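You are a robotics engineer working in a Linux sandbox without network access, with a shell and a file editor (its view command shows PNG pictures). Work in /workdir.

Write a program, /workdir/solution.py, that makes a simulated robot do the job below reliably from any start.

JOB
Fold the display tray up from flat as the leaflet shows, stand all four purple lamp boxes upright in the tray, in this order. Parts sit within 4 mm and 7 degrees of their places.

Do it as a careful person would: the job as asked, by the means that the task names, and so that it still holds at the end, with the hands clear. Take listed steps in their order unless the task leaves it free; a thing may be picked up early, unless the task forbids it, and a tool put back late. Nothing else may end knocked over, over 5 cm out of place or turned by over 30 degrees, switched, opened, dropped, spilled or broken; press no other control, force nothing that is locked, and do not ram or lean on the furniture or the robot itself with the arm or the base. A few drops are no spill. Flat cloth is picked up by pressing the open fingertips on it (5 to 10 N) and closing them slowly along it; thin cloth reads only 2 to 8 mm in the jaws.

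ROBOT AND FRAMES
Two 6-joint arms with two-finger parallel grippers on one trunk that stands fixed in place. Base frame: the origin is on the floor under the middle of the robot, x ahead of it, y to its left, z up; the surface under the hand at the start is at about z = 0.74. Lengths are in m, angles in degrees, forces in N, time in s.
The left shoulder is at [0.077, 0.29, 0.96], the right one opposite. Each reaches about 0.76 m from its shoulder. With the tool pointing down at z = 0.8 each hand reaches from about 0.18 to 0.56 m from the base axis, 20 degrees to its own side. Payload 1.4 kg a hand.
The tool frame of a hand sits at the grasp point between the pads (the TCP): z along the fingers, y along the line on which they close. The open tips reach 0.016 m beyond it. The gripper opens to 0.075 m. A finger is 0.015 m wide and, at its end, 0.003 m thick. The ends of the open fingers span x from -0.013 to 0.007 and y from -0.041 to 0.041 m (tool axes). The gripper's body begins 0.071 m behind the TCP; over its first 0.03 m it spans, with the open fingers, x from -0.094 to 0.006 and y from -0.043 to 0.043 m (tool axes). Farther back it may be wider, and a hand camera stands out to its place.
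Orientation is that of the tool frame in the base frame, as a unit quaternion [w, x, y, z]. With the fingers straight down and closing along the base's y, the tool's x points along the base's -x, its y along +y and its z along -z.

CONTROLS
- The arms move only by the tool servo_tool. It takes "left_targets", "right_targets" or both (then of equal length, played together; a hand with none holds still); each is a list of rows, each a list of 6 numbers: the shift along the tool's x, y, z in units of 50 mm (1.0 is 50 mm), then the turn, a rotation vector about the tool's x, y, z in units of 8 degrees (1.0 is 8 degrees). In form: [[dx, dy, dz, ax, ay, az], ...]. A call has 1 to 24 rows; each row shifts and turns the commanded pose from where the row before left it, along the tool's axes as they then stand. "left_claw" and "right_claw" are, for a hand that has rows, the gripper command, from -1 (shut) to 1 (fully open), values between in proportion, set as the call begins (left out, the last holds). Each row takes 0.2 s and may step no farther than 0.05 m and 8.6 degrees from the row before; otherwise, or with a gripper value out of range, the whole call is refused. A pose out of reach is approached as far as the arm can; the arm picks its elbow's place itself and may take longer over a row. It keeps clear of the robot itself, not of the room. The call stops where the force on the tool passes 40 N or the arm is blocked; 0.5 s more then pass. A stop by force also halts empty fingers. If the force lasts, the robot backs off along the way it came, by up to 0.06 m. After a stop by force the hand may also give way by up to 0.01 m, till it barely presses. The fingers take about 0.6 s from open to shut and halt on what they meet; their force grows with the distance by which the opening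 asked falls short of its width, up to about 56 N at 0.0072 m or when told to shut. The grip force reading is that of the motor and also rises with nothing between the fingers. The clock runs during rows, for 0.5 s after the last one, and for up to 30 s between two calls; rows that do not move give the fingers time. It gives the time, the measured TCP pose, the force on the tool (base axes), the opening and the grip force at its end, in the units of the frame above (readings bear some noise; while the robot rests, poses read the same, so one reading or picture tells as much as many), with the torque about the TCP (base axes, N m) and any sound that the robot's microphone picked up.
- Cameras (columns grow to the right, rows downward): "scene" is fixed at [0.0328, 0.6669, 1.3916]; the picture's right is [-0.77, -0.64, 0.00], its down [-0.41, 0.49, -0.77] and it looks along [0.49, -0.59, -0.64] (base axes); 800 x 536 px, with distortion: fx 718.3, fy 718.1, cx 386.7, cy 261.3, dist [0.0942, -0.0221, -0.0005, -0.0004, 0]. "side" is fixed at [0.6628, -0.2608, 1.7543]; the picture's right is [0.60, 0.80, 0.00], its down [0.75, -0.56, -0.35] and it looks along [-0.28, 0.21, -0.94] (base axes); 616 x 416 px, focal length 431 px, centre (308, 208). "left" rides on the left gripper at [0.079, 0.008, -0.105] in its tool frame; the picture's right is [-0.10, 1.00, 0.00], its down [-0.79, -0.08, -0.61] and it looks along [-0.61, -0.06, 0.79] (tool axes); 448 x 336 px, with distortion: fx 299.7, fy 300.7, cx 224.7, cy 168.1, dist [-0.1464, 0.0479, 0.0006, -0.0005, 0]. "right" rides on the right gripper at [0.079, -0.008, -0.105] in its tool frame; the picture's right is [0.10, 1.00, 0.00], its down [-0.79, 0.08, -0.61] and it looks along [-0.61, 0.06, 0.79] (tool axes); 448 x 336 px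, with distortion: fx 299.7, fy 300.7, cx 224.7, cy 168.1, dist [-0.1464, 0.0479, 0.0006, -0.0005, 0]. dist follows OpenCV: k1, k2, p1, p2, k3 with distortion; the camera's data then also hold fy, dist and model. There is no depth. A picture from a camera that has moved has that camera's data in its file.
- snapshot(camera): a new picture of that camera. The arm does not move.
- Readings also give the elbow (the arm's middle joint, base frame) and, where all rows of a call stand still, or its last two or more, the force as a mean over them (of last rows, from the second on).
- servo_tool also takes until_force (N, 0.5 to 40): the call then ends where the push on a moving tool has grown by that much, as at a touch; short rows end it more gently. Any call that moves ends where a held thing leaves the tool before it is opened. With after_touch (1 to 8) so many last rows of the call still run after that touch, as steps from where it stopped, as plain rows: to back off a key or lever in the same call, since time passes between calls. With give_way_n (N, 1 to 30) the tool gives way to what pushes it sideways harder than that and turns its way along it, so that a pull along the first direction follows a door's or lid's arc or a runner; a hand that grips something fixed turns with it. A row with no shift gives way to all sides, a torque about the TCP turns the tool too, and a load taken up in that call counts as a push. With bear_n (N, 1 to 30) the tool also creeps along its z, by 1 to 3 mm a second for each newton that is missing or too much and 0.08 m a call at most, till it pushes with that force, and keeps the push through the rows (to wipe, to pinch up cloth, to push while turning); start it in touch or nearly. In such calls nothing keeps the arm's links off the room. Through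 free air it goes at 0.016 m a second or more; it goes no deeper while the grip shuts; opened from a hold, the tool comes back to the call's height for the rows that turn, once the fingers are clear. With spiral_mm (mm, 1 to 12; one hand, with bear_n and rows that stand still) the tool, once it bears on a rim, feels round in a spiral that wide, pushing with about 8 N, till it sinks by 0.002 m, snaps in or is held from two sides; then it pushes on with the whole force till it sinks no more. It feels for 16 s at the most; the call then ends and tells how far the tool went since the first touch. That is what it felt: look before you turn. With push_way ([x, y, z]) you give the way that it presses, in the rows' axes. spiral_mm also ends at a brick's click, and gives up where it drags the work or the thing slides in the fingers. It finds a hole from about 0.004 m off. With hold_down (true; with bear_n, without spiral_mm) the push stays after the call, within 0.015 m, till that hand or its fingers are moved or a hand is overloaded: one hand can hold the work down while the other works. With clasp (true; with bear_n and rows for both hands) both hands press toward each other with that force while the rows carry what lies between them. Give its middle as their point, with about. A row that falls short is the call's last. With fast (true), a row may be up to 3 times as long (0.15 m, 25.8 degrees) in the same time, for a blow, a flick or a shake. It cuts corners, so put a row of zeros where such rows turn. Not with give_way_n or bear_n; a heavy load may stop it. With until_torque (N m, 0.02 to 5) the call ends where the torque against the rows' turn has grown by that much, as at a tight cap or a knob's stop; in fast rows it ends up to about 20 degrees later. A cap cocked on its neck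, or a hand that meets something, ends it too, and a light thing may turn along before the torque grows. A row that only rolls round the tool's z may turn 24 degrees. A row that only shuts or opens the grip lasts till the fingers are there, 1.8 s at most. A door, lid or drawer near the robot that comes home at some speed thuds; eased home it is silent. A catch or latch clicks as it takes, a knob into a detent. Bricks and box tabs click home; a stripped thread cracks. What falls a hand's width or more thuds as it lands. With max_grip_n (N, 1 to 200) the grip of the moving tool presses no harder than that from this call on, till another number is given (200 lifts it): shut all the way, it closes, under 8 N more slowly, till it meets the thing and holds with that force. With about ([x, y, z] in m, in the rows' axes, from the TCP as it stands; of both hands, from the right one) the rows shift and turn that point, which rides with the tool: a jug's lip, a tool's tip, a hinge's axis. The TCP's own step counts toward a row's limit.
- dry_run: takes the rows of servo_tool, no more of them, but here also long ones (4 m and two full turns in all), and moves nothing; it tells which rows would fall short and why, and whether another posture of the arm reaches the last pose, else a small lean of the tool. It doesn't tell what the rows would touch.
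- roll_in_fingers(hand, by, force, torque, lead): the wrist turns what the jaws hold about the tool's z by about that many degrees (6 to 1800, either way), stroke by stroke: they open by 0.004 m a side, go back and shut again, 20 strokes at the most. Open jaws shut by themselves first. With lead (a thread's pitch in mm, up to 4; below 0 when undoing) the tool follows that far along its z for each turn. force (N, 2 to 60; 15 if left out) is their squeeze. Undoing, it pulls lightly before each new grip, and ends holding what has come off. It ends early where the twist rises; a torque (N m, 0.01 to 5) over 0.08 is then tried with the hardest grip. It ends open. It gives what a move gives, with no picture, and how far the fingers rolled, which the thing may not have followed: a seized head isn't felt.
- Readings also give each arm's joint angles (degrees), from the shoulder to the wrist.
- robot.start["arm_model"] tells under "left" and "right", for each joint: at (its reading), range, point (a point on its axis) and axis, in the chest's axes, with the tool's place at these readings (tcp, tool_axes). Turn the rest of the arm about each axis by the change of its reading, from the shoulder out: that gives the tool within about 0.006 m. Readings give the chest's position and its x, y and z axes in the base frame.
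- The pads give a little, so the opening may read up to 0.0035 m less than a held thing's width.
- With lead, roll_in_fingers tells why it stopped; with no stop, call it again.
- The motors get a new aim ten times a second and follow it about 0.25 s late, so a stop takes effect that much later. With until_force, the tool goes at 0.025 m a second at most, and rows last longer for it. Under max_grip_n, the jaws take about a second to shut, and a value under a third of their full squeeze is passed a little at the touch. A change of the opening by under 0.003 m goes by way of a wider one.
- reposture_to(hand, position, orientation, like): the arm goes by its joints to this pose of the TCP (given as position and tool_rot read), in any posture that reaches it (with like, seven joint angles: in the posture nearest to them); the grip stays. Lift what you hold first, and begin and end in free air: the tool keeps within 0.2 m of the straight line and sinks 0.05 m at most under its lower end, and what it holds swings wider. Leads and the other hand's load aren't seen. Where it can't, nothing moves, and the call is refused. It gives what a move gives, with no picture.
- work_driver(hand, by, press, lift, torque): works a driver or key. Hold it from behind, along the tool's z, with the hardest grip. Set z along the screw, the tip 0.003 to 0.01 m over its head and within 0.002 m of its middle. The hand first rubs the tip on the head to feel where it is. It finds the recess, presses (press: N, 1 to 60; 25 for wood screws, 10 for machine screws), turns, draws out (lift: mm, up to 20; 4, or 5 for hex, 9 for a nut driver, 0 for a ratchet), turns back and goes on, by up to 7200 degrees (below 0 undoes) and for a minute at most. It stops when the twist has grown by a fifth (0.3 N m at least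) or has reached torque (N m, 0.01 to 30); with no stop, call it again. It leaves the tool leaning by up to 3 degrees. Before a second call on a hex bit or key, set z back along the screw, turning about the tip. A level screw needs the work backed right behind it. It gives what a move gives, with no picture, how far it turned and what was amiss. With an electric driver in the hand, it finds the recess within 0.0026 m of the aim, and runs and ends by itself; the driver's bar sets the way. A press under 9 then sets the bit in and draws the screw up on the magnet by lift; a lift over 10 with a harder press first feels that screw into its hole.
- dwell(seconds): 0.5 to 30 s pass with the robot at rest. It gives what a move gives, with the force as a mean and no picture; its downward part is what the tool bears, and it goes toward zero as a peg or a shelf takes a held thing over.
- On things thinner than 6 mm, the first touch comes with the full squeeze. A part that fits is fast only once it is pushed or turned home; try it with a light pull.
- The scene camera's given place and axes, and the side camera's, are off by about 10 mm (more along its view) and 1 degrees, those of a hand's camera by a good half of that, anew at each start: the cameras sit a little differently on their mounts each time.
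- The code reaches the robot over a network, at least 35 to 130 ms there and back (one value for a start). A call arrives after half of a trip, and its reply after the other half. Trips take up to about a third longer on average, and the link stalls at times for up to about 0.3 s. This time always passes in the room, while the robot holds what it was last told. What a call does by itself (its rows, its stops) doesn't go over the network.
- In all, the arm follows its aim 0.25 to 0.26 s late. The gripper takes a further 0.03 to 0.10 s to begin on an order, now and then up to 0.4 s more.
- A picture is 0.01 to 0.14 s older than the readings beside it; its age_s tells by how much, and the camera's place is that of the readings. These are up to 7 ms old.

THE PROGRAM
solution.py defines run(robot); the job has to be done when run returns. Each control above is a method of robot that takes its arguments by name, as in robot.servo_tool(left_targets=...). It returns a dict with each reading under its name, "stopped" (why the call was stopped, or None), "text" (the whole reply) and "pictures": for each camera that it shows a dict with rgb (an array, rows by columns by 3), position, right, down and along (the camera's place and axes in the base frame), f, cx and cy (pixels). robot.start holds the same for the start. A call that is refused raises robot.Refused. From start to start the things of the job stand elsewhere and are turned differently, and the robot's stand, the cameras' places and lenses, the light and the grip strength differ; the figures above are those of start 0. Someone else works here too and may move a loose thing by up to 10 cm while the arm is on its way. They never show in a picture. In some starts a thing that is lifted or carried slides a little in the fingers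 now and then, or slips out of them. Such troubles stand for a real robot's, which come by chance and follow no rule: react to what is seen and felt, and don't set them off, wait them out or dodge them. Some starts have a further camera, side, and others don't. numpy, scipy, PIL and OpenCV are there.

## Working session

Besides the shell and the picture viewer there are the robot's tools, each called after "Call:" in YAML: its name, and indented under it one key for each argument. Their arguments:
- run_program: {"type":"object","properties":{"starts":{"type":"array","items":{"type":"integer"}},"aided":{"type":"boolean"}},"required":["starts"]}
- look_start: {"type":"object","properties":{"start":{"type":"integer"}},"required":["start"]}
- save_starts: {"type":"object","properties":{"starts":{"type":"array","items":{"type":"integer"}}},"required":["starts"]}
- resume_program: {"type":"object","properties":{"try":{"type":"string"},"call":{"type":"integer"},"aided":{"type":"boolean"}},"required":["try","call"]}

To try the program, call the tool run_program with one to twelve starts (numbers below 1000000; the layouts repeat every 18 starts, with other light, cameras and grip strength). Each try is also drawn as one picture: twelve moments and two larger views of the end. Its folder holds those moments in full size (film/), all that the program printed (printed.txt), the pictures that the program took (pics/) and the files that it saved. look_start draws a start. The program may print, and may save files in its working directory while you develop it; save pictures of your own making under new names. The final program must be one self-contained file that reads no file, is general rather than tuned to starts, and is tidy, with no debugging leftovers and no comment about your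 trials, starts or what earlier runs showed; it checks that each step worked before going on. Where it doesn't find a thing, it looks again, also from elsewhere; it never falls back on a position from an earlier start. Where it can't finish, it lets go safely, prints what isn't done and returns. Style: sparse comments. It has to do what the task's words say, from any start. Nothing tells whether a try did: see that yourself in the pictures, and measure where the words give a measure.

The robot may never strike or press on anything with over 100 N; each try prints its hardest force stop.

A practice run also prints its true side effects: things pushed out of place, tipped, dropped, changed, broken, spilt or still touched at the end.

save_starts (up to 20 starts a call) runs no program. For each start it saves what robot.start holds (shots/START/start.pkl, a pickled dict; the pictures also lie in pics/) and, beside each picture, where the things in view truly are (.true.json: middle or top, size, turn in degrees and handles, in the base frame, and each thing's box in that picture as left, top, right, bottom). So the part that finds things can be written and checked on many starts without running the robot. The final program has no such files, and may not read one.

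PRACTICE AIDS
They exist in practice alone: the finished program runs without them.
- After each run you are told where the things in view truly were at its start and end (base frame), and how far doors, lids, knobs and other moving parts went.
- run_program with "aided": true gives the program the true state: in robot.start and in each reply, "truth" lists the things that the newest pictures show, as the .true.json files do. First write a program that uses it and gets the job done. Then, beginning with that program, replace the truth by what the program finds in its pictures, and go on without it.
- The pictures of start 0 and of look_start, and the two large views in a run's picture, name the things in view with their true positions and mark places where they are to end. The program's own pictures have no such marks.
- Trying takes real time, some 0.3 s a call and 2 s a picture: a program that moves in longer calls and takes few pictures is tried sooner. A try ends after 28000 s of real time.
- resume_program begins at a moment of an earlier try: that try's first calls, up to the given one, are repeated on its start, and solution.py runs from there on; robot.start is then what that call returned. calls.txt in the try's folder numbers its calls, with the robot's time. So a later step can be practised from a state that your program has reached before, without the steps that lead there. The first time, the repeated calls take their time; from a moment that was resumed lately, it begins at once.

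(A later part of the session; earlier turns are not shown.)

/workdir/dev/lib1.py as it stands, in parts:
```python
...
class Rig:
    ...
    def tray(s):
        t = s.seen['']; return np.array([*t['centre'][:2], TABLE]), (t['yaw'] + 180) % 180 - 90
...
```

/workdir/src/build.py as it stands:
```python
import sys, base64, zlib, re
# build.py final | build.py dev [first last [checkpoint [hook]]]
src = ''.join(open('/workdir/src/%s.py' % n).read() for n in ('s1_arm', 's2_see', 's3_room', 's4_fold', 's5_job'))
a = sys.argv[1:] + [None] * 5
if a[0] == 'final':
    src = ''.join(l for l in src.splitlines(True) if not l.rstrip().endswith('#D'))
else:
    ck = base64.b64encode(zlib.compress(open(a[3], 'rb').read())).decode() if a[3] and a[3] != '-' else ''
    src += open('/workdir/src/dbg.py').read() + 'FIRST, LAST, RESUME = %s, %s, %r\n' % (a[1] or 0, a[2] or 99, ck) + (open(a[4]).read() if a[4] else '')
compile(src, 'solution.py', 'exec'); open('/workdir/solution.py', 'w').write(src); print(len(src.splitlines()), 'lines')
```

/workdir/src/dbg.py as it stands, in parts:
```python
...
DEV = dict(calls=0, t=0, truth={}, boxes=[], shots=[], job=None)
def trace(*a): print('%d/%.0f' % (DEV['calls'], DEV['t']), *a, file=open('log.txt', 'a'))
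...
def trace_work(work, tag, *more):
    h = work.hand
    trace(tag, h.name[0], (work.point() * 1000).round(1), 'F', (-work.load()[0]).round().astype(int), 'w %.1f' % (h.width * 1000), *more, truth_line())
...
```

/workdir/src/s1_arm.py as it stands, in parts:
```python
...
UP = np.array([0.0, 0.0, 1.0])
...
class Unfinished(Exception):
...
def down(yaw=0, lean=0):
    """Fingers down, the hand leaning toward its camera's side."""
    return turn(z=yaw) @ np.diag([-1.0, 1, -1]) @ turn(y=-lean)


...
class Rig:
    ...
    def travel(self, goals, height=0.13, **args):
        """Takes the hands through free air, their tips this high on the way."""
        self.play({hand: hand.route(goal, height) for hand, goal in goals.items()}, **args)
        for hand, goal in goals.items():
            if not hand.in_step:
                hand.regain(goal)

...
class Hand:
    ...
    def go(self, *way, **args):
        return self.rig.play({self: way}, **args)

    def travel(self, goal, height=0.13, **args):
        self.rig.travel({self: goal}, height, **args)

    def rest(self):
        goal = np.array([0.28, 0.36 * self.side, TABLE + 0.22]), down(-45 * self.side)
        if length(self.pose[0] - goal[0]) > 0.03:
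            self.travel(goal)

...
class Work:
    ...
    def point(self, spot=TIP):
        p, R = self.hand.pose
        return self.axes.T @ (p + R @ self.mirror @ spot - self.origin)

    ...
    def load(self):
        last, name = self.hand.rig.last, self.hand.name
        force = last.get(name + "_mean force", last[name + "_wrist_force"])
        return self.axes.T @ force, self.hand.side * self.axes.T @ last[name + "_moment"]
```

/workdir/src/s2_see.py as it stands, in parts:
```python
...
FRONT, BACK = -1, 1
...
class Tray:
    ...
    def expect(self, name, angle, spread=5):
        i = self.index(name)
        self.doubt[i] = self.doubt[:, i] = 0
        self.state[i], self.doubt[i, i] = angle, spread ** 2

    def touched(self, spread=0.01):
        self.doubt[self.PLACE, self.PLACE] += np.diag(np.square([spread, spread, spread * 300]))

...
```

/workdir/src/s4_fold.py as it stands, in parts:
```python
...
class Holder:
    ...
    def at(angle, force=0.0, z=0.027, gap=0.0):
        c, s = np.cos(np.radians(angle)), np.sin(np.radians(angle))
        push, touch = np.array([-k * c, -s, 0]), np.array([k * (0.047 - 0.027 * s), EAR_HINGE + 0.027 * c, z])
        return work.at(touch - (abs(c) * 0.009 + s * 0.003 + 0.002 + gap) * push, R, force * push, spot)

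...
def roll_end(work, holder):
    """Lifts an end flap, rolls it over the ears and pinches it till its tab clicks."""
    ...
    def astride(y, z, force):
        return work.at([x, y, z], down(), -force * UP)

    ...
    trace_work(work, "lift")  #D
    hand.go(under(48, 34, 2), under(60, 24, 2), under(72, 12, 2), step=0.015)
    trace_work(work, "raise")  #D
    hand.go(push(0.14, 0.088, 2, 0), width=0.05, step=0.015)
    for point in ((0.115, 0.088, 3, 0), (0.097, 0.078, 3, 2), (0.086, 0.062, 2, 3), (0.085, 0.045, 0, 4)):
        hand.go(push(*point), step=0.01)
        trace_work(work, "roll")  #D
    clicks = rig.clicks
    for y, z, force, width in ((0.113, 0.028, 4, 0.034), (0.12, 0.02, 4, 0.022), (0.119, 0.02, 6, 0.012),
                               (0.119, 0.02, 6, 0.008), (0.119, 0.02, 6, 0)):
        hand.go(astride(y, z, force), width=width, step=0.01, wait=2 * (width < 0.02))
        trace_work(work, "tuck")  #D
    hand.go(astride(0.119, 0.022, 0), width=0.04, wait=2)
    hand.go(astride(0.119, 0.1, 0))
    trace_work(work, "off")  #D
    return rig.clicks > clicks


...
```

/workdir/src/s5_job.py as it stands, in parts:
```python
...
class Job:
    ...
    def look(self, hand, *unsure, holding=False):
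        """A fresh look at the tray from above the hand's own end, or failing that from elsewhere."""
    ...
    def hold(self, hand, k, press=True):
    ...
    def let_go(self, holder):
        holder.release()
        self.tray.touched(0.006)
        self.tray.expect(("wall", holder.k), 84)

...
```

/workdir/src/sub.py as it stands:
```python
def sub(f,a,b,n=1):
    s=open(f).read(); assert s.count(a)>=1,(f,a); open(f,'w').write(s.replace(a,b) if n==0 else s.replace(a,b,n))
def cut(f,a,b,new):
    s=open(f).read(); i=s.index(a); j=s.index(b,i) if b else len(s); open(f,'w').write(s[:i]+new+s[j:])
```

```bash
cd /workdir; cat dev/ends.py | head -120
```

```text
HOLD_R = turn(x=-20) @ down(-90)
class Holder:
    def __init__(s, rig, hand, k):
        s.rig, s.hand, s.k, s.W = rig, hand, k, Work(hand, *rig.tray()); W = s.W
        s.p = np.array([k * CREASE, .035, .018])
        W.hover(s.p + [k * .008, .02, .08], HOLD_R, .06, max_grip_n=200)
        hand.go(W.at(s.p + [k * .008, 0, 0], HOLD_R)); hand.go(W.at(s.p, HOLD_R), width=0, wait=2)
        s.p[2] = W.point()[2]; s.press(); W.rep('hold')
    def pressed(s, f=20): return [s.W.at(s.p, HOLD_R, [0, 0, -f * x]) for x in (0, .35, .7, 1)]
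    def press(s, f=20): s.hand.go(*s.pressed(f))
    def tilt(s, a):
        c = np.array([s.p[0], .1257, 0]); off = TIP + HOLD_R.T @ (c - s.p)
        s.hand.go(*s.pressed()[::-1], s.W.at(c, turn(x=-a) @ HOLD_R, [0, 0, 2], off), step=.01); s.W.rep('tilt')
    def release(s):
        c = np.array([s.p[0], s.p[1], .0015]); off = TIP + HOLD_R.T @ (c - s.p)
        s.hand.go(*s.pressed()[:0:-1], s.W.at(c, turn(y=-s.k * 14) @ HOLD_R, [0, 0, -5], off), s.W.at(s.p, HOLD_R, [0, 0, -2])); s.hand.go(width=.045, wait=1)
        s.hand.go(s.W.at(s.p + [0, .03, .1], HOLD_R)); s.W.rep('released')
def ear(rig, hand, k):
    W = Work(hand, *rig.tray()); R = turn(x=-35) @ down(-90); pin = TIP - [.011, 0, 0]
    def at(a, f, z=.027, gap=0):
        c, s = np.cos(np.radians(a)), np.sin(np.radians(a)); n = np.array([-k * c, -s, 0])
        reach = abs(c) * .009 + s * .003 + .002 + gap
        return W.at(np.array([k * .047, .1225, z]) + .027 * np.array([-k * s, c, 0]) - reach * n, R, f * n, pin)
    hand.go(at(0, 0, .085, .018), width=0); hand.go(at(0, 0, gap=.018)); W.rep('ear')
    for seg in ((0, 20, 40), (60, 80), (100, 120, 138)):
        hand.go(*[at(a, 1.5 + a / 60) for a in seg], step=.015); W.rep('push')
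    rig.dwell(15); W.rep('held')
    hand.go(*[at(a, 0) for a in (110, 85, 65)], at(65, 0, .085, .01), step=.02); W.rep('off')
def end_wall(rig, hand, holder):
    W = Work(hand, *rig.tray()); X = -.005
    def under(phi, lam, f):
        p, e = np.radians([phi, 110 - lam])
        return W.at([X, .1257 + .114 * np.cos(p) - .028 * np.cos(e) + .002, .0015 + .114 * np.sin(p) - .028 * np.sin(e)], turn(x=-lam) @ down(), f * np.array([0, -np.sin(p + .6), np.cos(p + .6)]))
    R = turn(x=-45) @ down()
    hand.go(W.at([X, .26, .09], turn(x=-25) @ down()), W.at([X, .26, .014], R)); W.rep('ready')
    holder.tilt(8)
    hand.go(W.at([X, .222, .014], R), step=.02); W.rep('under')
    rig.play({hand: [under(24, 45, 1), under(28, 45, 1), under(32, 44, 1.5), under(36, 42, 1.5)], holder.hand: holder.pressed()}, step=.015); W.rep('lift')
    hand.go(*[under(phi, lam, 2) for phi, lam in ((48, 34), (60, 24), (72, 12))], step=.015); W.rep('raise')
    w = .05; pad = TIP - [0, w / 2, 0]
    def on(Y, z, fy, fz, pad=pad): return W.at([X, Y, z], down(), [0, fy, fz], pad)
    hand.go(on(.14, .088, -2, 0), width=w, step=.015); W.rep('up')
    for p in ((.115, .088, -3, 0), (.097, .078, -3, -2), (.086, .062, -2, -3), (.085, .045, 0, -4)):
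        hand.go(on(*p), step=.01); W.rep('roll')
    rig.snap(holder.hand.name); rig.snap(hand.name)
    hand.go(W.at([X, .113, .028], down(), [0, 0, -4]), width=.034, step=.01); W.rep('tuck')
    hand.go(W.at([X, .120, .015], down(), [0, 0, -4]), width=.022, step=.01); W.rep('tuck'); rig.snap(holder.hand.name)
    hand.go(W.at([X, .122, .008], down(), [0, 0, -4]), width=.012, wait=2, step=.01); W.rep('pinch'); rig.snap(holder.hand.name)
    hand.go(W.at([X, .122, .008], down(), [0, 0, -8]), width=0, wait=4, max_grip_n=10); W.rep('pinch'); rig.snap(holder.hand.name)
    hand.go(W.at([X, .122, .004], down(), [0, 0, -20]), step=.005); W.rep('down'); rig.snap(holder.hand.name)
    hand.go(W.at([X, .122, .01], down()), width=.04, wait=2, max_grip_n=200); W.rep('open')
    hand.go(W.at([X, .122, .1], down())); W.rep('off'); rig.snap(hand.name)
```

```bash
cd /workdir; for r in 031 032 033 034; do echo == $r; grep -h -E "roll|tuck|pinch|down|open|off|seat|press" runs/${r}_start17/log.txt | cut -c1-170 | head -16; done; tail -25 runs/033_start17/solution.py | cut -c1-220
```

```text
== 031
12/226 off l [-39.2 156.8  84.8] F [0 0 1] w 0.0/44 bw=83 fw=87 lfe=90 T[0.372, -0.007, -1, 0]
18/251 off l [ 39.1 157.2  85.4] F [ 0  0 -1] w 0.0/45 bw=83 fw=87 lfe=90 T[0.372, -0.009, -1, 0]
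22/258 off l [79.  98.4 83. ] F [0 0 1] w 0.0/44 bw=83 fw=87 lfe=90 T[0.372, -0.009, -1, 0]
29/271 roll l [  0.8 125.2  93.4] F [ 0 -1 -2] w 50.4/0 bw=83 fw=86 lfe=90 lwt=32 T[0.375, -0.005, -1, 0]
30/272 roll l [ -1.  108.9  79.5] F [ 0  0 -1] w 50.4/0 bw=83 fw=86 lfe=90 lwt=32 T[0.375, -0.005, -1, 0]
31/273 roll l [ -0.1 102.1  63.3] F [ 0  0 -2] w 50.4/0 bw=83 fw=86 lfe=90 lwt=32 T[0.375, -0.005, -1, 0]
32/274 roll l [ -4.2 113.5  41.8] F [ 0  0 -2] w 50.4/0 bw=83 fw=86 lfe=90 lwt=32 T[0.375, -0.005, -1, 0]
35/276 tuck l [ -3.7 114.4  25.6] F [ 0  0 -3] w 33.6/0 bw=83 fw=86 lfe=90 lwt=32 T[0.375, -0.005, -1, 0]
36/277 tuck l [ -3.3 120.7  12.8] F [ 0  0 -3] w 21.4/0 bw=83 fw=86 lfe=90 lwt=32 T[0.375, -0.005, -1, 0]
38/278 pinch l [ -4.5 123.7   5.2] F [ 0  0 -3] w 11.5/0 bw=83 fw=86 lfe=91 lwt=32 T[0.375, -0.005, -1, 0]
40/280 pinch l [ -4.4 125.9   3.4] F [ 0  0 -5] w 2.3/25 bw=83 fw=86 lfe=93 lwt=32 T[0.375, -0.005, -1, 0]
42/282 down l [ -4.5 127.1   2.2] F [  0  -1 -19] w 2.3/25 bw=83 fw=86 lfe=92 lwt=32 T[0.375, -0.005, -1, 0]
44/284 open l [ -5.9 129.2   8.6] F [ 0 -1  1] w 40.3/0 bw=83 fw=86 lfe=90 lwt=32 T[0.375, -0.005, -1, 0]
45/285 off l [ -4.1 124.9  99.8] F [ 0 -1  1] w 40.3/0 bw=83 fw=86 lfe=90 lwt=32 T[0.375, -0.005, -1, 0]
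== 032
13/226 off l [ 30.1 160.4  78.6] F [0 0 0] w 0.0/44 bw=92 fw=65 lbe=88 T[0.373, -0.01, -1, 0]
28/261 off l [-29.7 159.5  78.5] F [0 0 0] w 0.0/44 bw=83 fw=87 lbe=88 lfe=82 T[0.374, -0.008, 0, 0]
36/277 roll l [ -3.7 134.4  91.8] F [ 0 -2 -1] w 50.4/0 bw=83 fw=87 lbe=90 lfe=90 liw=11 low=90 lwt=14 T[0.376, -0.012, 0, 0]
37/278 roll l [ -4.1 118.6  80.7] F [ 0 -2 -3] w 50.4/0 bw=83 fw=87 lbe=90 lfe=90 liw=13 low=90 lwt=40 T[0.376, -0.012, 0, 0]
38/280 roll l [ -3.9 109.8  63.9] F [ 0 -2 -4] w 50.4/0 bw=83 fw=87 lbe=90 lfe=90 liw=12 low=90 lwt=68 T[0.376, -0.012, 0, 0]
39/281 roll l [ -3.1 111.3  47.6] F [ 0  0 -5] w 50.4/0 bw=83 fw=87 lbe=90 lfe=90 liw=13 low=90 lwt=92 T[0.376, -0.012, 0, 0]
42/282 tuck l [ -3.  108.4  33.1] F [ 0  0 -7] w 34.4/0 bw=83 fw=87 lbe=90 lfe=90 liw=39 low=90 lwt=93 T[0.376, -0.012, 0, 0]
43/283 tuck l [ -1.9 115.4  21. ] F [ 0  0 -8] w 21.6/2 bw=84 fw=87 lbe=89 lfe=89 liw=66 low=90 lwt=93 T[0.376, -0.012, 0, 0]
45/284 pinch l [ -1.8 117.5  21. ] F [  0   0 -11] w 13.9/13 bw=83 fw=87 lbe=90 lfe=90 liw=99 low=90 lwt=72 T[0.376, -0.012, 0, 0]
47/286 pinch l [ -2.  118.1  20.6] F [  0   0 -15] w 13.7/11 bw=83 fw=87 lbe=90 lfe=90 liw=99 low=90 lwt=72 T[0.376, -0.012, 0, 0]
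49/288 down l [ -0.9 119.8   1.9] F [  0   0 -19] w 12.4/19 bw=83 fw=87 lbe=89 lfe=89 liw=107 low=90 lwt=70 T[0.376, -0.012, 0, 0]
51/290 open l [ -5.5 124.7  10. ] F [ 0  0 -1] w 40.1/1 bw=83 fw=87 lbe=89 lfe=89 liw=99 low=89 lwt=69 T[0.376, -0.012, 0, 0]
52/291 off l [ -5.4 120.8 100.2] F [ 0  0 -1] w 40.1/0 bw=83 fw=87 lbe=86 lfe=83 liw=59 low=52 lwt=51 T[0.376, -0.012, 0, 0]
== 033
1/284 pinch l [ -2.2 116.8  21.7] F [ 0  0 -7] w 14.9/19 bw=84 fw=87 lbe=90 lfe=90 liw=95 low=90 lwt=74 T[0.376, -0.012, 0, 0]
2/286 pinch l [ -3.  119.2  20.4] F [0 0 0] w 9.9/2 bw=83 fw=87 lbe=89 lfe=89 liw=99 low=90 lwt=80 T[0.376, -0.012, 0, 0]
3/287 pinch l [ -2.9 119.5  19. ] F [ 0  0 -5] w 9.2/9 bw=83 fw=87 lbe=89 lfe=89 liw=99 low=90 lwt=81 T[0.376, -0.012, 0, 0]
4/288 pinch l [ -3.  119.5  19.1] F [ 0  0 -5] w 9.0/22 bw=83 fw=87 lbe=89 lfe=89 liw=99 low=90 lwt=81 T[0.376, -0.012, 0, 0]
5/290 pinch l [ -3.  119.5  19.1] F [ 0  0 -6] w 8.6/58 bw=83 fw=87 lbe=89 lfe=89 liw=99 low=90 lwt=81 T[0.376, -0.012, 0, 0]
6/292 down l [ -2.5 121.   18.1] F [  0   0 -22] w 8.4/58 bw=83 fw=87 lbe=89 lfe=89 liw=99 low=90 lwt=81 T[0.376, -0.012, 0, 0]
11/296 open l [ -9.6 123.9   8.2] F [ 0 -1  3] w 39.7/0 bw=83 fw=87 lbe=89 lfe=89 liw=98 low=90 lwt=81 T[0.376, -0.012, 0, 0]
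12/297 off l [ -5.8 123.8  95.8] F [ 0 -1  2] w 39.7/0 bw=83 fw=87 lbe=89 lfe=89 liw=98 low=90 lwt=81 T[0.376, -0.012, 0, 0]
== 034
8/308 press l [ -3.  125.9  49.6] F [ 0  0 -1] w 0.0/45 bw=83 fw=85 lbe=89 lfe=89 liw=98 low=89 lwt=82 T[0.401, 0.012, 1, 0]
9/308 press l [ -8.2 126.5  40.3] F [ 0  0 -1] w 0.0/45 bw=83 fw=85 lbe=89 lfe=89 liw=98 low=89 lwt=82 T[0.401, 0.012, 1, 0]
10/310 press l [-16.1 126.8  27.9] F [ 0  0 -1] w 0.0/45 bw=83 fw=85 lbe=89 lfe=89 liw=98 low=89 lwt=82 T[0.401, 0.012, 1, 0]
11/311 press l [-24.3 127.5  12.9] F [ 0  0 -1] w 0.0/45 bw=83 fw=85 lbe=89 lfe=89 liw=98 low=89 lwt=82 T[0.399, 0.013, 1, 4]
12/312 off l [ -0.9 125.3  76.4] F [0 0 1] w 0.0/45 bw=83 fw=84 lbe=89 lfe=89 liw=98 low=89 lwt=82 T[0.397, 0.014, 2, 0]
20/320 off l [46.9 60.7 75.9] F [0 0 2] w 39.9/0 bw=83 fw=84 lbe=89 lfe=89 liw=98 low=89 lwt=82 T[0.397, 0.014, 2, 0]
27/327 off l [-37.9  61.6  78.5] F [0 0 0] w 39.9/0 bw=83 fw=84 lbe=89 lfe=89 liw=98 low=89 lwt=82 T[0.397, 0.014, 2, 0]
    w = .05; pad = TIP - [0, w / 2, 0]
    def on(Y, z, fy, fz, pad=pad): return W.at([X, Y, z], down(), [0, fy, fz], pad)
    hand.go(on(.14, .088, -2, 0), width=w, step=.015); W.rep('up')
    for p in ((.115, .088, -3, 0), (.097, .078, -3, -2), (.086, .062, -2, -3), (.085, .045, 0, -4)):
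        hand.go(on(*p), step=.01); W.rep('roll')
    rig.snap(holder.hand.name); rig.snap(hand.name)
    hand.go(W.at([X, .113, .028], down(), [0, 0, -4]), width=.034, step=.01); W.rep('tuck')
    hand.go(W.at([X, .120, .015], down(), [0, 0, -4]), width=.022, step=.01); W.rep('tuck'); rig.snap(holder.hand.name)
    hand.go(W.at([X, .122, .008], down(), [0, 0, -4]), width=.012, wait=2, step=.01); W.rep('pinch'); rig.snap(holder.hand.name)
    hand.go(W.at([X, .122, .008], down(), [0, 0, -8]), width=0, wait=4, max_grip_n=10); W.rep('pinch'); rig.snap(holder.hand.name)
    hand.go(W.at([X, .122, .004], down(), [0, 0, -20]), step=.005); W.rep('down'); rig.snap(holder.hand.name)
    hand.go(W.at([X, .122, .01], down()), width=.04, wait=2, max_grip_n=200); W.rep('open')
    hand.go(W.at([X, .122, .1], down())); W.rep('off'); rig.snap(hand.name)

def run(robot):
    rig = Rig(robot); hand = rig.left; X = -.005
    W = Work(hand, [.374, -.008, TABLE], 0); hand.aim = W.at([X, .120, .015], down(), [0, 0, -4])
    for w in (.012, .010, .008, .006, 0):
        hand.go(W.at([X, .119, .02], down(), [0, 0, -6]), width=w, wait=2); W.rep('pinch')
    hand.go(W.at([X, .119, .015], down(), [0, 0, -20]), step=.005); W.rep('down'); rig.snap('right')
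    for w in (.007, .009):
        hand.go(width=w, wait=2); W.rep('ease')
    rig.snap('right')
    hand.go(W.at([X, .119, .015], down()), width=.04, wait=2); W.rep('open')
    hand.go(W.at([X, .122, .1], down())); W.rep('off'); rig.snap(hand.name)
```

```bash
cd /workdir/src; cat > /workdir/tmp/ed.py <<'E'
import sys; sys.path.insert(0,'/workdir/src')
from sub import *
f='/workdir/src/s4_fold.py'
cut(f,'''    for y, z, force, width in ((0.113''','''    hand.go(astride(0.119, 0.022, 0)''','''    for y, z, width in ((0.113, 0.028, 0.034), (0.12, 0.02, 0.022)):
        hand.go(astride(y, z, 4), width=width, step=0.01)
        trace_work(work, "tuck")  #D
    # The tab only drops into its slot while the fingers don't clamp the wall.
    for width in (0.013, 0.009, 0.0102, 0.0085, 0.0095, 0.011, 0.007, 0.01):
        if rig.clicks == clicks:
            hand.go(astride(0.12, 0.02, 6), width=width, wait=3)
            trace_work(work, "tuck", width, rig.last[hand.name + "_gripper_force"])  #D
''')
E
python3 /workdir/tmp/ed.py; python3 build.py dev 5 7 ../runs/040_start0/ck_locking_the_end.pkl; sed -n 224,228p ../runs/040_start0/calls.txt
```

```text
1392 lines
224 452.7 s servo_tool
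225 454.9 s servo_tool
226 456.1 s servo_tool
227 458.0 s servo_tool
228 458.1 s snapshot
```

Call:
resume_program:
  try: "040_start0"
  call: 226
  aided: true

```text
start 0: the program ran to its end; ended at 512 s after 39 calls; force stops 0; side effects: none; picture: runs/041_start0/film.png
truly, at the start (base frame, m): display tray middle [0.508, -0.009, 0.741], turned -76.0 degrees; purple lamp box middle [0.39, 0.394, 0.788], turned 158.0 degrees; purple lamp box middle [0.54, 0.366, 0.788], turned -86.0 degrees; purple lamp box middle [0.357, -0.145, 0.788], turned -62.0 degrees; purple lamp box middle [0.511, -0.41, 0.788], turned -73.0 degrees; display tray left front ear middle [0.403, 0.111, 0.741], turned to 0.0 degrees (shut 90.0, open 0.0); display tray left wall top middle [0.462, 0.168, 0.741], turned to -0.0 degrees (shut 90.0, open 0.0); display tray left outer wall middle [0.47, 0.139, 0.741], turned to 0.0 degrees (shut 90.0, open 0.0); display tray left inner wall middle [0.455, 0.196, 0.741], turned to -0.0 degrees (shut 90.0, open 0.0); display tray front wall middle [0.437, -0.027, 0.741], turned to -0.0 degrees (shut 90.0, open 0.0); display tray right front ear middle [0.474, -0.165, 0.741], turned to 0.0 degrees (shut 90.0, open 0.0); display tray left back ear middle [0.542, 0.146, 0.741], turned to 0.0 degrees (shut 90.0, open 0.0); display tray right outer wall middle [0.545, -0.157, 0.741], turned to 0.0 degrees (shut 90.0, open 0.0); display tray right wall top middle [0.553, -0.186, 0.741], turned to -0.0 degrees (shut 90.0, open 0.0); display tray back wall middle [0.578, 0.009, 0.741], turned to -0.0 degrees (shut 90.0, open 0.0); display tray right inner wall middle [0.56, -0.214, 0.741], turned to -0.0 degrees (shut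 90.0, open 0.0)
truly, at the end (base frame, m): display tray middle [0.384, 0.006, 0.741], turned -86.0 degrees; purple lamp box middle [0.405, 0.511, 0.788], turned 122.0 degrees; purple lamp box middle [0.54, 0.366, 0.788], turned -86.0 degrees; purple lamp box middle [0.581, -0.322, 0.788], turned -93.0 degrees; purple lamp box middle [0.524, -0.488, 0.788], turned -113.0 degrees; display tray left inner wall middle [0.37, 0.217, 0.744], turned to 1.2 degrees (shut 90.0, open 0.0); display tray left wall top middle [0.372, 0.188, 0.743], turned to 1.3 degrees (shut 90.0, open 0.0); display tray right wall top middle [0.391, -0.116, 0.796], turned to 69.6 degrees (shut 90.0, open 0.0); display tray right front ear middle [0.364, -0.118, 0.767], turned to 89.4 degrees (shut 90.0, open 0.0); display tray right outer wall middle [0.391, -0.12, 0.768], turned to 89.8 degrees (shut 90.0, open 0.0); display tray left front ear middle [0.349, 0.128, 0.767], turned to 84.9 degrees (shut 90.0, open 0.0); display tray right inner wall middle [0.391, -0.113, 0.771], turned to 108.7 degrees (shut 90.0, open 0.0); display tray left outer wall middle [0.374, 0.158, 0.742], turned to 1.0 degrees (shut 90.0, open 0.0); display tray right back ear middle [0.422, -0.114, 0.769], turned to 89.4 degrees (shut 90.0, open 0.0); display tray left back ear middle [0.406, 0.132, 0.769], turned to 83.4 degrees (shut 90.0, open 0.0); display tray front wall middle [0.337, 0.003, 0.768], turned to 89.0 degrees (shut 90.0, open 0.0)
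truly, parts that move: display tray left front ear turns from 90 (shut) to 0 (open) degrees: 0 at the start, -1.1 to 142.7 on the way, 84.9 at the end; display tray left wall top turns from 90 (shut) to 0 (open) degrees: -0 at the start, -0 to 1.6 on the way, 1.3 at the end; display tray left outer wall turns from 90 (shut) to 0 (open) degrees: 0 at the start, 0 to 4.5 on the way, 1 at the end; display tray left inner wall turns from 90 (shut) to 0 (open) degrees: -0 at the start, -0 to 1.2 on the way, 1.2 at the end; display tray front wall turns from 90 (shut) to 0 (open) degrees: -0 at the start, -0 to 90.1 on the way, 89 at the end; display tray right front ear turns from 90 (shut) to 0 (open) degrees: 0 at the start, -1.1 to 152 on the way, 89.4 at the end; display tray left back ear turns from 90 (shut) to 0 (open) degrees: 0 at the start, -1.3 to 140.5 on the way, 83.4 at the end; display tray right outer wall turns from 90 (shut) to 0 (open) degrees: 0 at the start, 0 to 90.5 on the way, 89.8 at the end
Stopped while locking the end walls: a tab didn't click. Not done: locking the end walls, squaring the walls.
```

```bash
cd /workdir; grep -E "tuck|off|EXTRA|STOP" runs/041_start0/log.txt | cut -c1-200 | sed 's/T\[.*//; s/lbe=[0-9]* lfe=[0-9]*//'
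```

```text
247/486 tuck r [ -4.3 109.2  28.4] F [-1  1 -3] w 33.6 | bw=81 fw=89  rbe=90 rfe=91 riw=52 row=90 rwt=88 
248/487 tuck r [ -3.4 114.2  20.3] F [-2  1 -4] w 21.6 | bw=82 fw=89  rbe=89 rfe=91 riw=74 row=90 rwt=88 
249/489 tuck r [ -3.8 116.4  19.6] F [-1  0 -6] w 14.8 0.013 12.4 | bw=82 fw=89  rbe=90 rfe=91 riw=96 row=90 rwt=74 
250/490   STOP stopped in row 4 (right hand): the held thing left the tool; the commanded pose is now the measured one
250/490 tuck r [ -4.3 118.4  20.9] F [-2  1 -6] w 9.0 0.009 7.1 | bw=81 fw=89  rbe=90 rfe=90 riw=110 row=90 rwt=70 
251/491 tuck r [ -3.5 119.1  15.9] F [ 2 -1 -4] w 10.6 0.0102 2.5 | bw=81 fw=89  rbe=89 rfe=89 riw=107 row=90 rwt=70 
252/493 tuck r [ -3.5 119.7  16.1] F [ 2  0 -4] w 8.8 0.0085 19.3 | bw=81 fw=89  rbe=90 rfe=90 riw=111 row=90 rwt=69 
253/494 tuck r [ -4.7 118.9  13. ] F [ 1  0 -3] w 8.8 0.0095 21.5 | bw=81 fw=89  rbe=89 rfe=89 riw=110 row=90 rwt=71 
254/496 tuck r [ -4.2 119.1  12.2] F [ 1  0 -2] w 11.0 0.011 1.8 | bw=81 fw=89  rbe=89 rfe=89 riw=107 row=90 rwt=70 
255/497 tuck r [ -4.  119.8  12.3] F [-2  1 -2] w 8.8 0.007 15.4 | bw=81 fw=89  rbe=90 rfe=90 riw=111 row=90 rwt=69 
256/499 tuck r [ -4.5 119.8  11.1] F [ 0  1 -1] w 10.0 0.01 0.3 | bw=81 fw=89  rbe=89 rfe=89 riw=108 row=90 rwt=71 
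258/501 off r [ -6.6 119.1  94.6] F [-5  1  0] w 40.0 | bw=81 fw=89  rbe=89 rfe=89 riw=109 row=90 rwt=70 
```

```bash
cd /workdir/src; cat > /workdir/tmp/h2.py <<'E'
import inspect
def variant(work, n):
    hand, rig = work.hand, work.hand.rig
    def astride(y, z, force): return work.at([-0.005, y, z], down(), -force * UP)
    def log(*a): trace_work(work, 'tuck', *a, 'g %.0f' % rig.last[hand.name + "_gripper_force"])
    if n == 1:
        hand.go(astride(0.12, 0.02, 6), width=0.013, wait=3); log()
        hand.go(astride(0.12, 0.02, 6), width=0.008, wait=3); log()
        hand.go(astride(0.12, 0.02, 6), width=0, wait=1, max_grip_n=3); log('ease')
        hand.go(astride(0.12, 0.016, 6), width=0.014, wait=2, max_grip_n=200); log('open')
    else:
        hand.go(astride(0.12, 0.026, 4), width=0.013, wait=3); log()
        hand.go(astride(0.12, 0.026, 10), width=0, wait=3); log()
        hand.go(width=0, wait=1, max_grip_n=12); log('12')
        for f in (15, 20, 25, 30):
            hand.go(astride(0.12, 0.024, f), wait=1); log('drag', f)
        hand.go(astride(0.12, 0.016, 4), wait=1); log('less')
        hand.go(astride(0.12, 0.016, 4), width=0.014, wait=2, max_grip_n=200); log('open')
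src = inspect.getsource(roll_end) if False else None
def seat_top(work):
    hand, R = work.hand, down(-90)
    hand.travel(work.at([0, 0.124, 0.065], R), 0.09, width=0, max_grip_n=200)
    for f in (0, 3, 6, 9, 12, 16, 20):
        hand.go(work.at([0, 0.124, 0.055], R, -f * UP), step=0.008, wait=1); trace_work(work, "seat", f)
    hand.go(work.at([0, 0.124, 0.09], R)); trace_work(work, "seat off")
def HOOK(job, steps):
    def go():
        self = job
        for n, hand in enumerate(self.rig.hands[::-1], 1):
            DEV['variant'] = n
            holder = self.hold(hand.other, FRONT)
            work = self.look(hand, holding=True)
            roll_end(work, holder)
            for name in ("outer", "top", "inner"):
                self.tray.expect((name, hand.side), 90, 3)
            self.tray.touched(0.003)
            hand.rest()
            self.let_go(holder)
            seat_top(self.look(hand))
    return [('exp', go)]
E
cp s4_fold.py /workdir/tmp/s4_keep.py
python3 - <<'E'
import sys; sys.path.insert(0,'/workdir/src')
from sub import *
f='/workdir/src/s4_fold.py'
cut(f,'''    # The tab only drops''','''    hand.go(astride(0.119, 0.1, 0))''','''    variant(work, DEV['variant'])
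    hand.go(astride(0.12, 0.016, 2), width=0.04, wait=2)
''')
E
python3 build.py dev 5 7 ../runs/040_start0/ck_locking_the_end.pkl /workdir/tmp/h2.py
```

```text
1428 lines
```

Call:
resume_program:
  try: "040_start0"
  call: 226
  aided: true

```text
start 0: the program ran to its end; ended at 528 s after 53 calls; force stops 0; side effects: none; picture: runs/042_start0/film.png
truly, at the start (base frame, m): display tray middle [0.508, -0.009, 0.741], turned -76.0 degrees; purple lamp box middle [0.39, 0.394, 0.788], turned 158.0 degrees; purple lamp box middle [0.54, 0.366, 0.788], turned -86.0 degrees; purple lamp box middle [0.357, -0.145, 0.788], turned -62.0 degrees; purple lamp box middle [0.511, -0.41, 0.788], turned -73.0 degrees; display tray left front ear middle [0.403, 0.111, 0.741], turned to 0.0 degrees (shut 90.0, open 0.0); display tray left wall top middle [0.462, 0.168, 0.741], turned to -0.0 degrees (shut 90.0, open 0.0); display tray left outer wall middle [0.47, 0.139, 0.741], turned to 0.0 degrees (shut 90.0, open 0.0); display tray left inner wall middle [0.455, 0.196, 0.741], turned to -0.0 degrees (shut 90.0, open 0.0); display tray front wall middle [0.437, -0.027, 0.741], turned to -0.0 degrees (shut 90.0, open 0.0); display tray right front ear middle [0.474, -0.165, 0.741], turned to 0.0 degrees (shut 90.0, open 0.0); display tray left back ear middle [0.542, 0.146, 0.741], turned to 0.0 degrees (shut 90.0, open 0.0); display tray right outer wall middle [0.545, -0.157, 0.741], turned to 0.0 degrees (shut 90.0, open 0.0); display tray right wall top middle [0.553, -0.186, 0.741], turned to -0.0 degrees (shut 90.0, open 0.0); display tray back wall middle [0.578, 0.009, 0.741], turned to -0.0 degrees (shut 90.0, open 0.0); display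 tray right inner wall middle [0.56, -0.214, 0.741], turned to -0.0 degrees (shut 90.0, open 0.0)
truly, at the end (base frame, m): display tray middle [0.382, 0.047, 0.742], turned -93.0 degrees; purple lamp box middle [0.405, 0.511, 0.788], turned 122.0 degrees; purple lamp box middle [0.54, 0.366, 0.788], turned -86.0 degrees; purple lamp box middle [0.581, -0.322, 0.788], turned -93.0 degrees; purple lamp box middle [0.524, -0.488, 0.788], turned -113.0 degrees; display tray left inner wall middle [0.392, 0.258, 0.742], turned to 0.8 degrees (shut 90.0, open 0.0); display tray left wall top middle [0.39, 0.229, 0.742], turned to 0.8 degrees (shut 90.0, open 0.0); display tray left front ear middle [0.358, 0.172, 0.769], turned to 84.9 degrees (shut 90.0, open 0.0); display tray left outer wall middle [0.389, 0.199, 0.742], turned to -0.5 degrees (shut 90.0, open 0.0); display tray right wall top middle [0.374, -0.124, 0.773], turned to 46.8 degrees (shut 90.0, open 0.0); display tray right inner wall middle [0.375, -0.106, 0.793], turned to 60.5 degrees (shut 90.0, open 0.0); display tray left back ear middle [0.419, 0.17, 0.77], turned to 83.4 degrees (shut 90.0, open 0.0); display tray right outer wall middle [0.376, -0.101, 0.755], turned to 31.7 degrees (shut 90.0, open 0.0); display tray right front ear middle [0.347, -0.074, 0.769], turned to 89.3 degrees (shut 90.0, open 0.0); display tray right back ear middle [0.408, -0.081, 0.769], turned to 76.2 degrees (shut 90.0, open 0.0); display tray front wall middle [0.333, 0.049, 0.768], turned to 83.6 degrees (shut 90.0, open 0.0)
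truly, parts that move: display tray left front ear turns from 90 (shut) to 0 (open) degrees: 0 at the start, 0 to 85 on the way, 84.9 at the end; display tray left wall top turns from 90 (shut) to 0 (open) degrees: -0 at the start, -0 to 1.6 on the way, 0.8 at the end; display tray left outer wall turns from 90 (shut) to 0 (open) degrees: 0 at the start, -0.8 to 4.3 on the way, -0.5 at the end; display tray left inner wall turns from 90 (shut) to 0 (open) degrees: -0 at the start, -0 to 1.2 on the way, 0.8 at the end; display tray front wall turns from 90 (shut) to 0 (open) degrees: -0 at the start, -0 to 89.8 on the way, 83.6 at the end; display tray right front ear turns from 90 (shut) to 0 (open) degrees: 0 at the start, 0 to 90.8 on the way, 89.3 at the end; display tray left back ear turns from 90 (shut) to 0 (open) degrees: 0 at the start, 0 to 83.4 on the way, 83.4 at the end; display tray right outer wall turns from 90 (shut) to 0 (open) degrees: 0 at the start, 0 to 90.5 on the way, 31.7 at the end
Stopped while exp: the tray doesn't show in the pictures. Not done: exp.
```

```bash
cd /workdir; grep -E "tuck|off|seat|EXTRA|STOP|fit|REACH" runs/042_start0/log.txt | cut -c1-250 | sed 's/T\[.*//'
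```

```text
229/459 fit l sur 0 hits 160 sh 0.94 fw=85 lfe=83 rfe=87 bw=81 lbe=87 rbe=88 [0.379 -0.009 1.4] | bw=81 fw=84 lbe=83 lfe=85 rbe=86 rfe=91 
235/467 fit r sur 0 hits 136 sh 0.96 fw=90 lfe=83 rfe=88 bw=81 lbe=87 rbe=88 [0.376 -0.007 1.3] | bw=81 fw=89 lbe=83 lfe=85 rbe=86 rfe=91 
247/486 tuck r [ -3.7 108.7  28.9] F [ 0  1 -1] w 33.6 | bw=81 fw=90 lbe=83 lfe=85 rbe=89 rfe=91 riw=51 row=90 rwt=88 
248/487 tuck r [ -3.1 114.   19.3] F [-5  3  0] w 21.6 | bw=82 fw=90 lbe=83 lfe=85 rbe=89 rfe=91 riw=74 row=90 rwt=88 
249/488 tuck r [ -3.7 117.2  17.9] F [ 2  0 -4] w 14.0 g 7 | bw=82 fw=90 lbe=83 lfe=85 rbe=89 rfe=91 riw=100 row=90 rwt=72 
250/490 tuck r [ -3.7 119.   17.6] F [ 2 -1 -5] w 8.4 g 38 | bw=81 fw=90 lbe=83 lfe=85 rbe=90 rfe=90 riw=111 row=90 rwt=69 
251/491 tuck r [ -3.7 119.   17.6] F [ 2 -1 -4] w 8.4 ease g 38 | bw=81 fw=90 lbe=83 lfe=85 rbe=90 rfe=90 riw=111 row=90 rwt=69 
252/492 tuck r [ -4.6 117.7   7.9] F [-2  2 -1] w 13.6 open g 0 | bw=81 fw=90 lbe=83 lfe=85 rbe=89 rfe=89 riw=105 row=90 rwt=71 
254/494 off r [ -9.  118.9  96.2] F [0 0 2] w 39.6 | bw=81 fw=90 lbe=83 lfe=85 rbe=86 rfe=89 riw=61 row=51 rwt=47 
261/507 fit r sur 5 hits 102 sh 0.68 fw=85 lfe=83 rfe=88 bw=81 lbe=87 rbe=88 row=90 rwt=90 riw=90 [0.379 -0.022 2.0] | bw=81 fw=84 lbe=83 lfe=85 rbe=86 rfe=89 riw=61 row=51 rwt=47 
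263/510 seat r [  1.1 124.7  58.3] F [ 1  0 -2] w 0.0 0 | bw=81 fw=84 lbe=83 lfe=85 rbe=86 rfe=89 riw=63 row=50 rwt=49 
264/511 seat r [  0.6 124.5  54.3] F [ 3 -1 -2] w 0.0 3 | bw=81 fw=84 lbe=83 lfe=85 rbe=86 rfe=89 riw=67 row=49 rwt=53 
265/512 seat r [  0.6 124.4  53.8] F [-1  1 -5] w 0.0 6 | bw=81 fw=84 lbe=83 lfe=85 rbe=86 rfe=89 riw=67 row=49 rwt=53 
266/513 seat r [  0.2 125.4  52.9] F [-1  0 -8] w 0.0 9 | bw=82 fw=84 lbe=83 lfe=85 rbe=80 rfe=89 riw=66 row=47 rwt=54 
267/514 seat r [  0.1 127.3  51.7] F [ 0 -1 -9] w 0.0 12 | bw=82 fw=84 lbe=83 lfe=85 rbe=77 rfe=89 riw=64 row=46 rwt=56 
268/515 seat r [ -0.3 131.6  49.2] F [  0  -3 -11] w 0.0 16 | bw=82 fw=84 lbe=83 lfe=85 rbe=77 rfe=89 riw=60 row=45 rwt=60 
269/516 seat r [-25.7 128.6  18.5] F [-1  0 -1] w 0.0 20 | bw=81 fw=84 lbe=83 lfe=85 rbe=76 rfe=89 riw=66 row=15 rwt=54 
270/517 seat off r [ -0.2 123.1  86.5] F [ 1 -1  2] w 0.0 | bw=81 fw=84 lbe=83 lfe=85 rbe=76 rfe=89 riw=60 row=32 rwt=47 
272/518 fit r sur 2 hits 21 sh 0.14 fw=85 lfe=84 rfe=88 bw=81 lbe=87 rbe=88 row=90 rwt=90 riw=90 [0.378 -0.022 1.7] | bw=81 fw=84 lbe=83 lfe=85 rbe=76 rfe=89 riw=60 row=32 rwt=47 
274/521 fit r sur 0 hits 0 sh 0.00 fw=85 lfe=83 rfe=88 bw=81 lbe=87 rbe=88 row=90 rwt=90 riw=90 [0.379 -0.022 1.7] | bw=81 fw=84 lbe=83 lfe=85 rbe=76 rfe=89 riw=60 row=32 rwt=47 
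276/523 fit r sur 1 hits 29 sh 0.17 fw=85 lfe=83 rfe=88 bw=81 lbe=87 rbe=88 row=90 rwt=90 riw=90 [0.379 -0.022 1.5] | bw=81 fw=84 lbe=83 lfe=85 rbe=76 rfe=89 riw=60 row=32 rwt=47 
```

```bash
cd /workdir; python3 - <<'E'
import cv2,numpy as np
a=cv2.imread('runs/039_start9/pics/088_left.png'); b=cv2.imread('runs/040_start0/pics/270_right.png')
o=np.hstack([cv2.resize(x,None,fx=1.6,fy=1.6,interpolation=cv2.INTER_CUBIC) for x in (a,b)])
cv2.imwrite('tmp/v.png',o)
E
```

```text
(no output)
```

View /workdir/tmp/v.png

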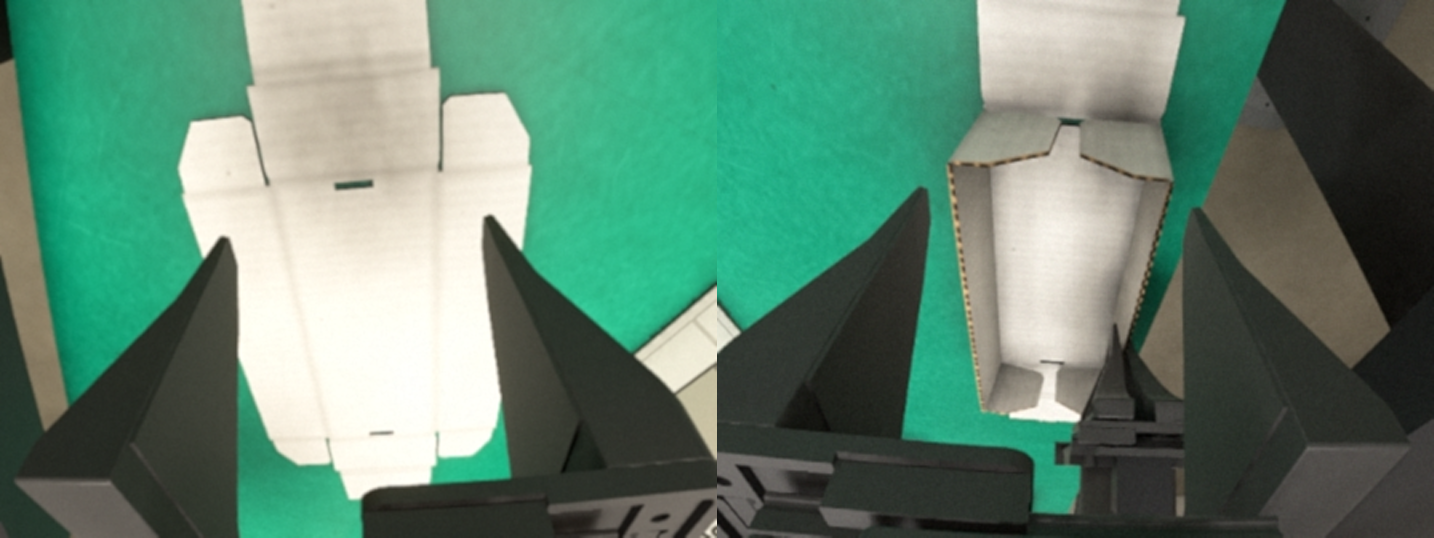

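```bash
cd /workdir/src; python3 - <<'E'
import sys; sys.path.insert(0,'/workdir/src')
from sub import *
cut('/workdir/tmp/h2.py','def variant','src = insp','''def variant(work, n):
    hand, rig = work.hand, work.hand.rig
    clicks = rig.clicks
    def astride(y, z, force): return work.at([-0.005, y, z], down(), -force * UP)
    def log(*a):
        s = 'right' if hand.side < 0 else 'left'; T = DEV['truth']
        o, t, i = (T[s + x]['now'] for x in (' outer wall', ' wall top', ' inner wall'))
        off = -53.1 * np.cos(np.radians(o)) - 6.9 * np.cos(np.radians(o + t)) - 54 * np.cos(np.radians(o + t + i))
        trace('TK', *a, (work.point() * 1000).round(1), (-work.load()[0]).round(), 'w %.1f g %.0f | %.1f %.1f %.1f off %.1f' % (hand.width * 1000, rig.last[hand.name + "_gripper_force"], o, t, i, off))
    hand.go(astride(0.12, 0.026, 2), width=0.013, wait=3); log()
    hand.go(astride(0.12, 0.026, 2), width=0.006, wait=3); log('clamp')
    for g in (10, 14, 7):
        hand.go(astride(0.12, 0.028, 0), width=0.013, wait=2, max_grip_n=200); log('open')
        hand.go(width=0, wait=2, max_grip_n=g); log('grip', g)
        for f in (10, 18, 25, 30):
            hand.go(astride(0.12, 0.026, f), wait=1); log('drag', f)
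            if work.point()[2] < 0.012 or rig.clicks > clicks: break
        hand.go(astride(0.12, 0.016, 4), wait=1); log('less')
        if rig.clicks > clicks: break
    hand.go(astride(0.12, 0.016, 4), width=0.014, wait=2, max_grip_n=200); log('open')
''')
sub('/workdir/tmp/h2.py','''            roll_end(work, holder)
''','''            if not roll_end(work, holder): raise Unfinished('no click')
''')
E
python3 build.py dev 5 7 ../runs/040_start0/ck_locking_the_end.pkl /workdir/tmp/h2.py
```

```text
1431 lines
```

Call:
resume_program:
  try: "040_start0"
  call: 226
  aided: true

```text
start 0: the program ran to its end; ended at 596 s after 102 calls; force stops 0; side effects: none; picture: runs/043_start0/film.png
truly, at the start (base frame, m): display tray middle [0.508, -0.009, 0.741], turned -76.0 degrees; purple lamp box middle [0.39, 0.394, 0.788], turned 158.0 degrees; purple lamp box middle [0.54, 0.366, 0.788], turned -86.0 degrees; purple lamp box middle [0.357, -0.145, 0.788], turned -62.0 degrees; purple lamp box middle [0.511, -0.41, 0.788], turned -73.0 degrees; display tray left front ear middle [0.403, 0.111, 0.741], turned to 0.0 degrees (shut 90.0, open 0.0); display tray left wall top middle [0.462, 0.168, 0.741], turned to -0.0 degrees (shut 90.0, open 0.0); display tray left outer wall middle [0.47, 0.139, 0.741], turned to 0.0 degrees (shut 90.0, open 0.0); display tray left inner wall middle [0.455, 0.196, 0.741], turned to -0.0 degrees (shut 90.0, open 0.0); display tray front wall middle [0.437, -0.027, 0.741], turned to -0.0 degrees (shut 90.0, open 0.0); display tray right front ear middle [0.474, -0.165, 0.741], turned to 0.0 degrees (shut 90.0, open 0.0); display tray left back ear middle [0.542, 0.146, 0.741], turned to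 0.0 degrees (shut 90.0, open 0.0); display tray right outer wall middle [0.545, -0.157, 0.741], turned to 0.0 degrees (shut 90.0, open 0.0); display tray right wall top middle [0.553, -0.186, 0.741], turned to -0.0 degrees (shut 90.0, open 0.0); display tray back wall middle [0.578, 0.009, 0.741], turned to -0.0 degrees (shut 90.0, open 0.0); display tray right inner wall middle [0.56, -0.214, 0.741], turned to -0.0 degrees (shut 90.0, open 0.0)
truly, at the end (base frame, m): display tray middle [0.386, 0.005, 0.741], turned -86.0 degrees; purple lamp box middle [0.405, 0.511, 0.788], turned 122.0 degrees; purple lamp box middle [0.54, 0.366, 0.788], turned -86.0 degrees; purple lamp box middle [0.581, -0.322, 0.788], turned -93.0 degrees; purple lamp box middle [0.524, -0.488, 0.788], turned -113.0 degrees; display tray right wall top middle [0.394, -0.118, 0.795], turned to 85.7 degrees (shut 90.0, open 0.0); display tray left wall top middle [0.378, 0.127, 0.795], turned to 87.9 degrees (shut 90.0, open 0.0); display tray right front ear middle [0.368, -0.119, 0.766], turned to 89.4 degrees (shut 90.0, open 0.0); display tray right outer wall middle [0.394, -0.121, 0.768], turned to 89.5 degrees (shut 90.0, open 0.0); display tray left front ear middle [0.352, 0.126, 0.766], turned to 89.4 degrees (shut 90.0, open 0.0); display tray right inner wall middle [0.394, -0.114, 0.769], turned to 93.5 degrees (shut 90.0, open 0.0); display tray left outer wall middle [0.378, 0.131, 0.768], turned to 89.8 degrees (shut 90.0, open 0.0); display tray left inner wall middle [0.379, 0.123, 0.769], turned to 91.3 degrees (shut 90.0, open 0.0); display tray right back ear middle [0.424, -0.116, 0.769], turned to 89.3 degrees (shut 90.0, open 0.0); display tray left back ear middle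 [0.409, 0.129, 0.769], turned to 89.4 degrees (shut 90.0, open 0.0); display tray front wall middle [0.34, 0.002, 0.768], turned to 91.4 degrees (shut 90.0, open 0.0)
truly, parts that move: display tray left front ear turns from 90 (shut) to 0 (open) degrees: 0 at the start, 0 to 90.2 on the way, 89.4 at the end; display tray left wall top turns from 90 (shut) to 0 (open) degrees: -0 at the start, -0 to 89.4 on the way, 87.9 at the end; display tray left outer wall turns from 90 (shut) to 0 (open) degrees: 0 at the start, 0 to 90.5 on the way, 89.8 at the end; display tray left inner wall turns from 90 (shut) to 0 (open) degrees: -0 at the start, -0 to 111.8 on the way, 91.3 at the end; display tray front wall turns from 90 (shut) to 0 (open) degrees: -0 at the start, -0 to 91.4 on the way, 91.4 at the end; display tray right front ear turns from 90 (shut) to 0 (open) degrees: 0 at the start, 0 to 90.8 on the way, 89.4 at the end; display tray left back ear turns from 90 (shut) to 0 (open) degrees: 0 at the start, 0 to 90.3 on the way, 89.4 at the end; display tray right outer wall turns from 90 (shut) to 0 (open) degrees: 0 at the start, 0 to 90.5 on the way, 89.5 at the end
```

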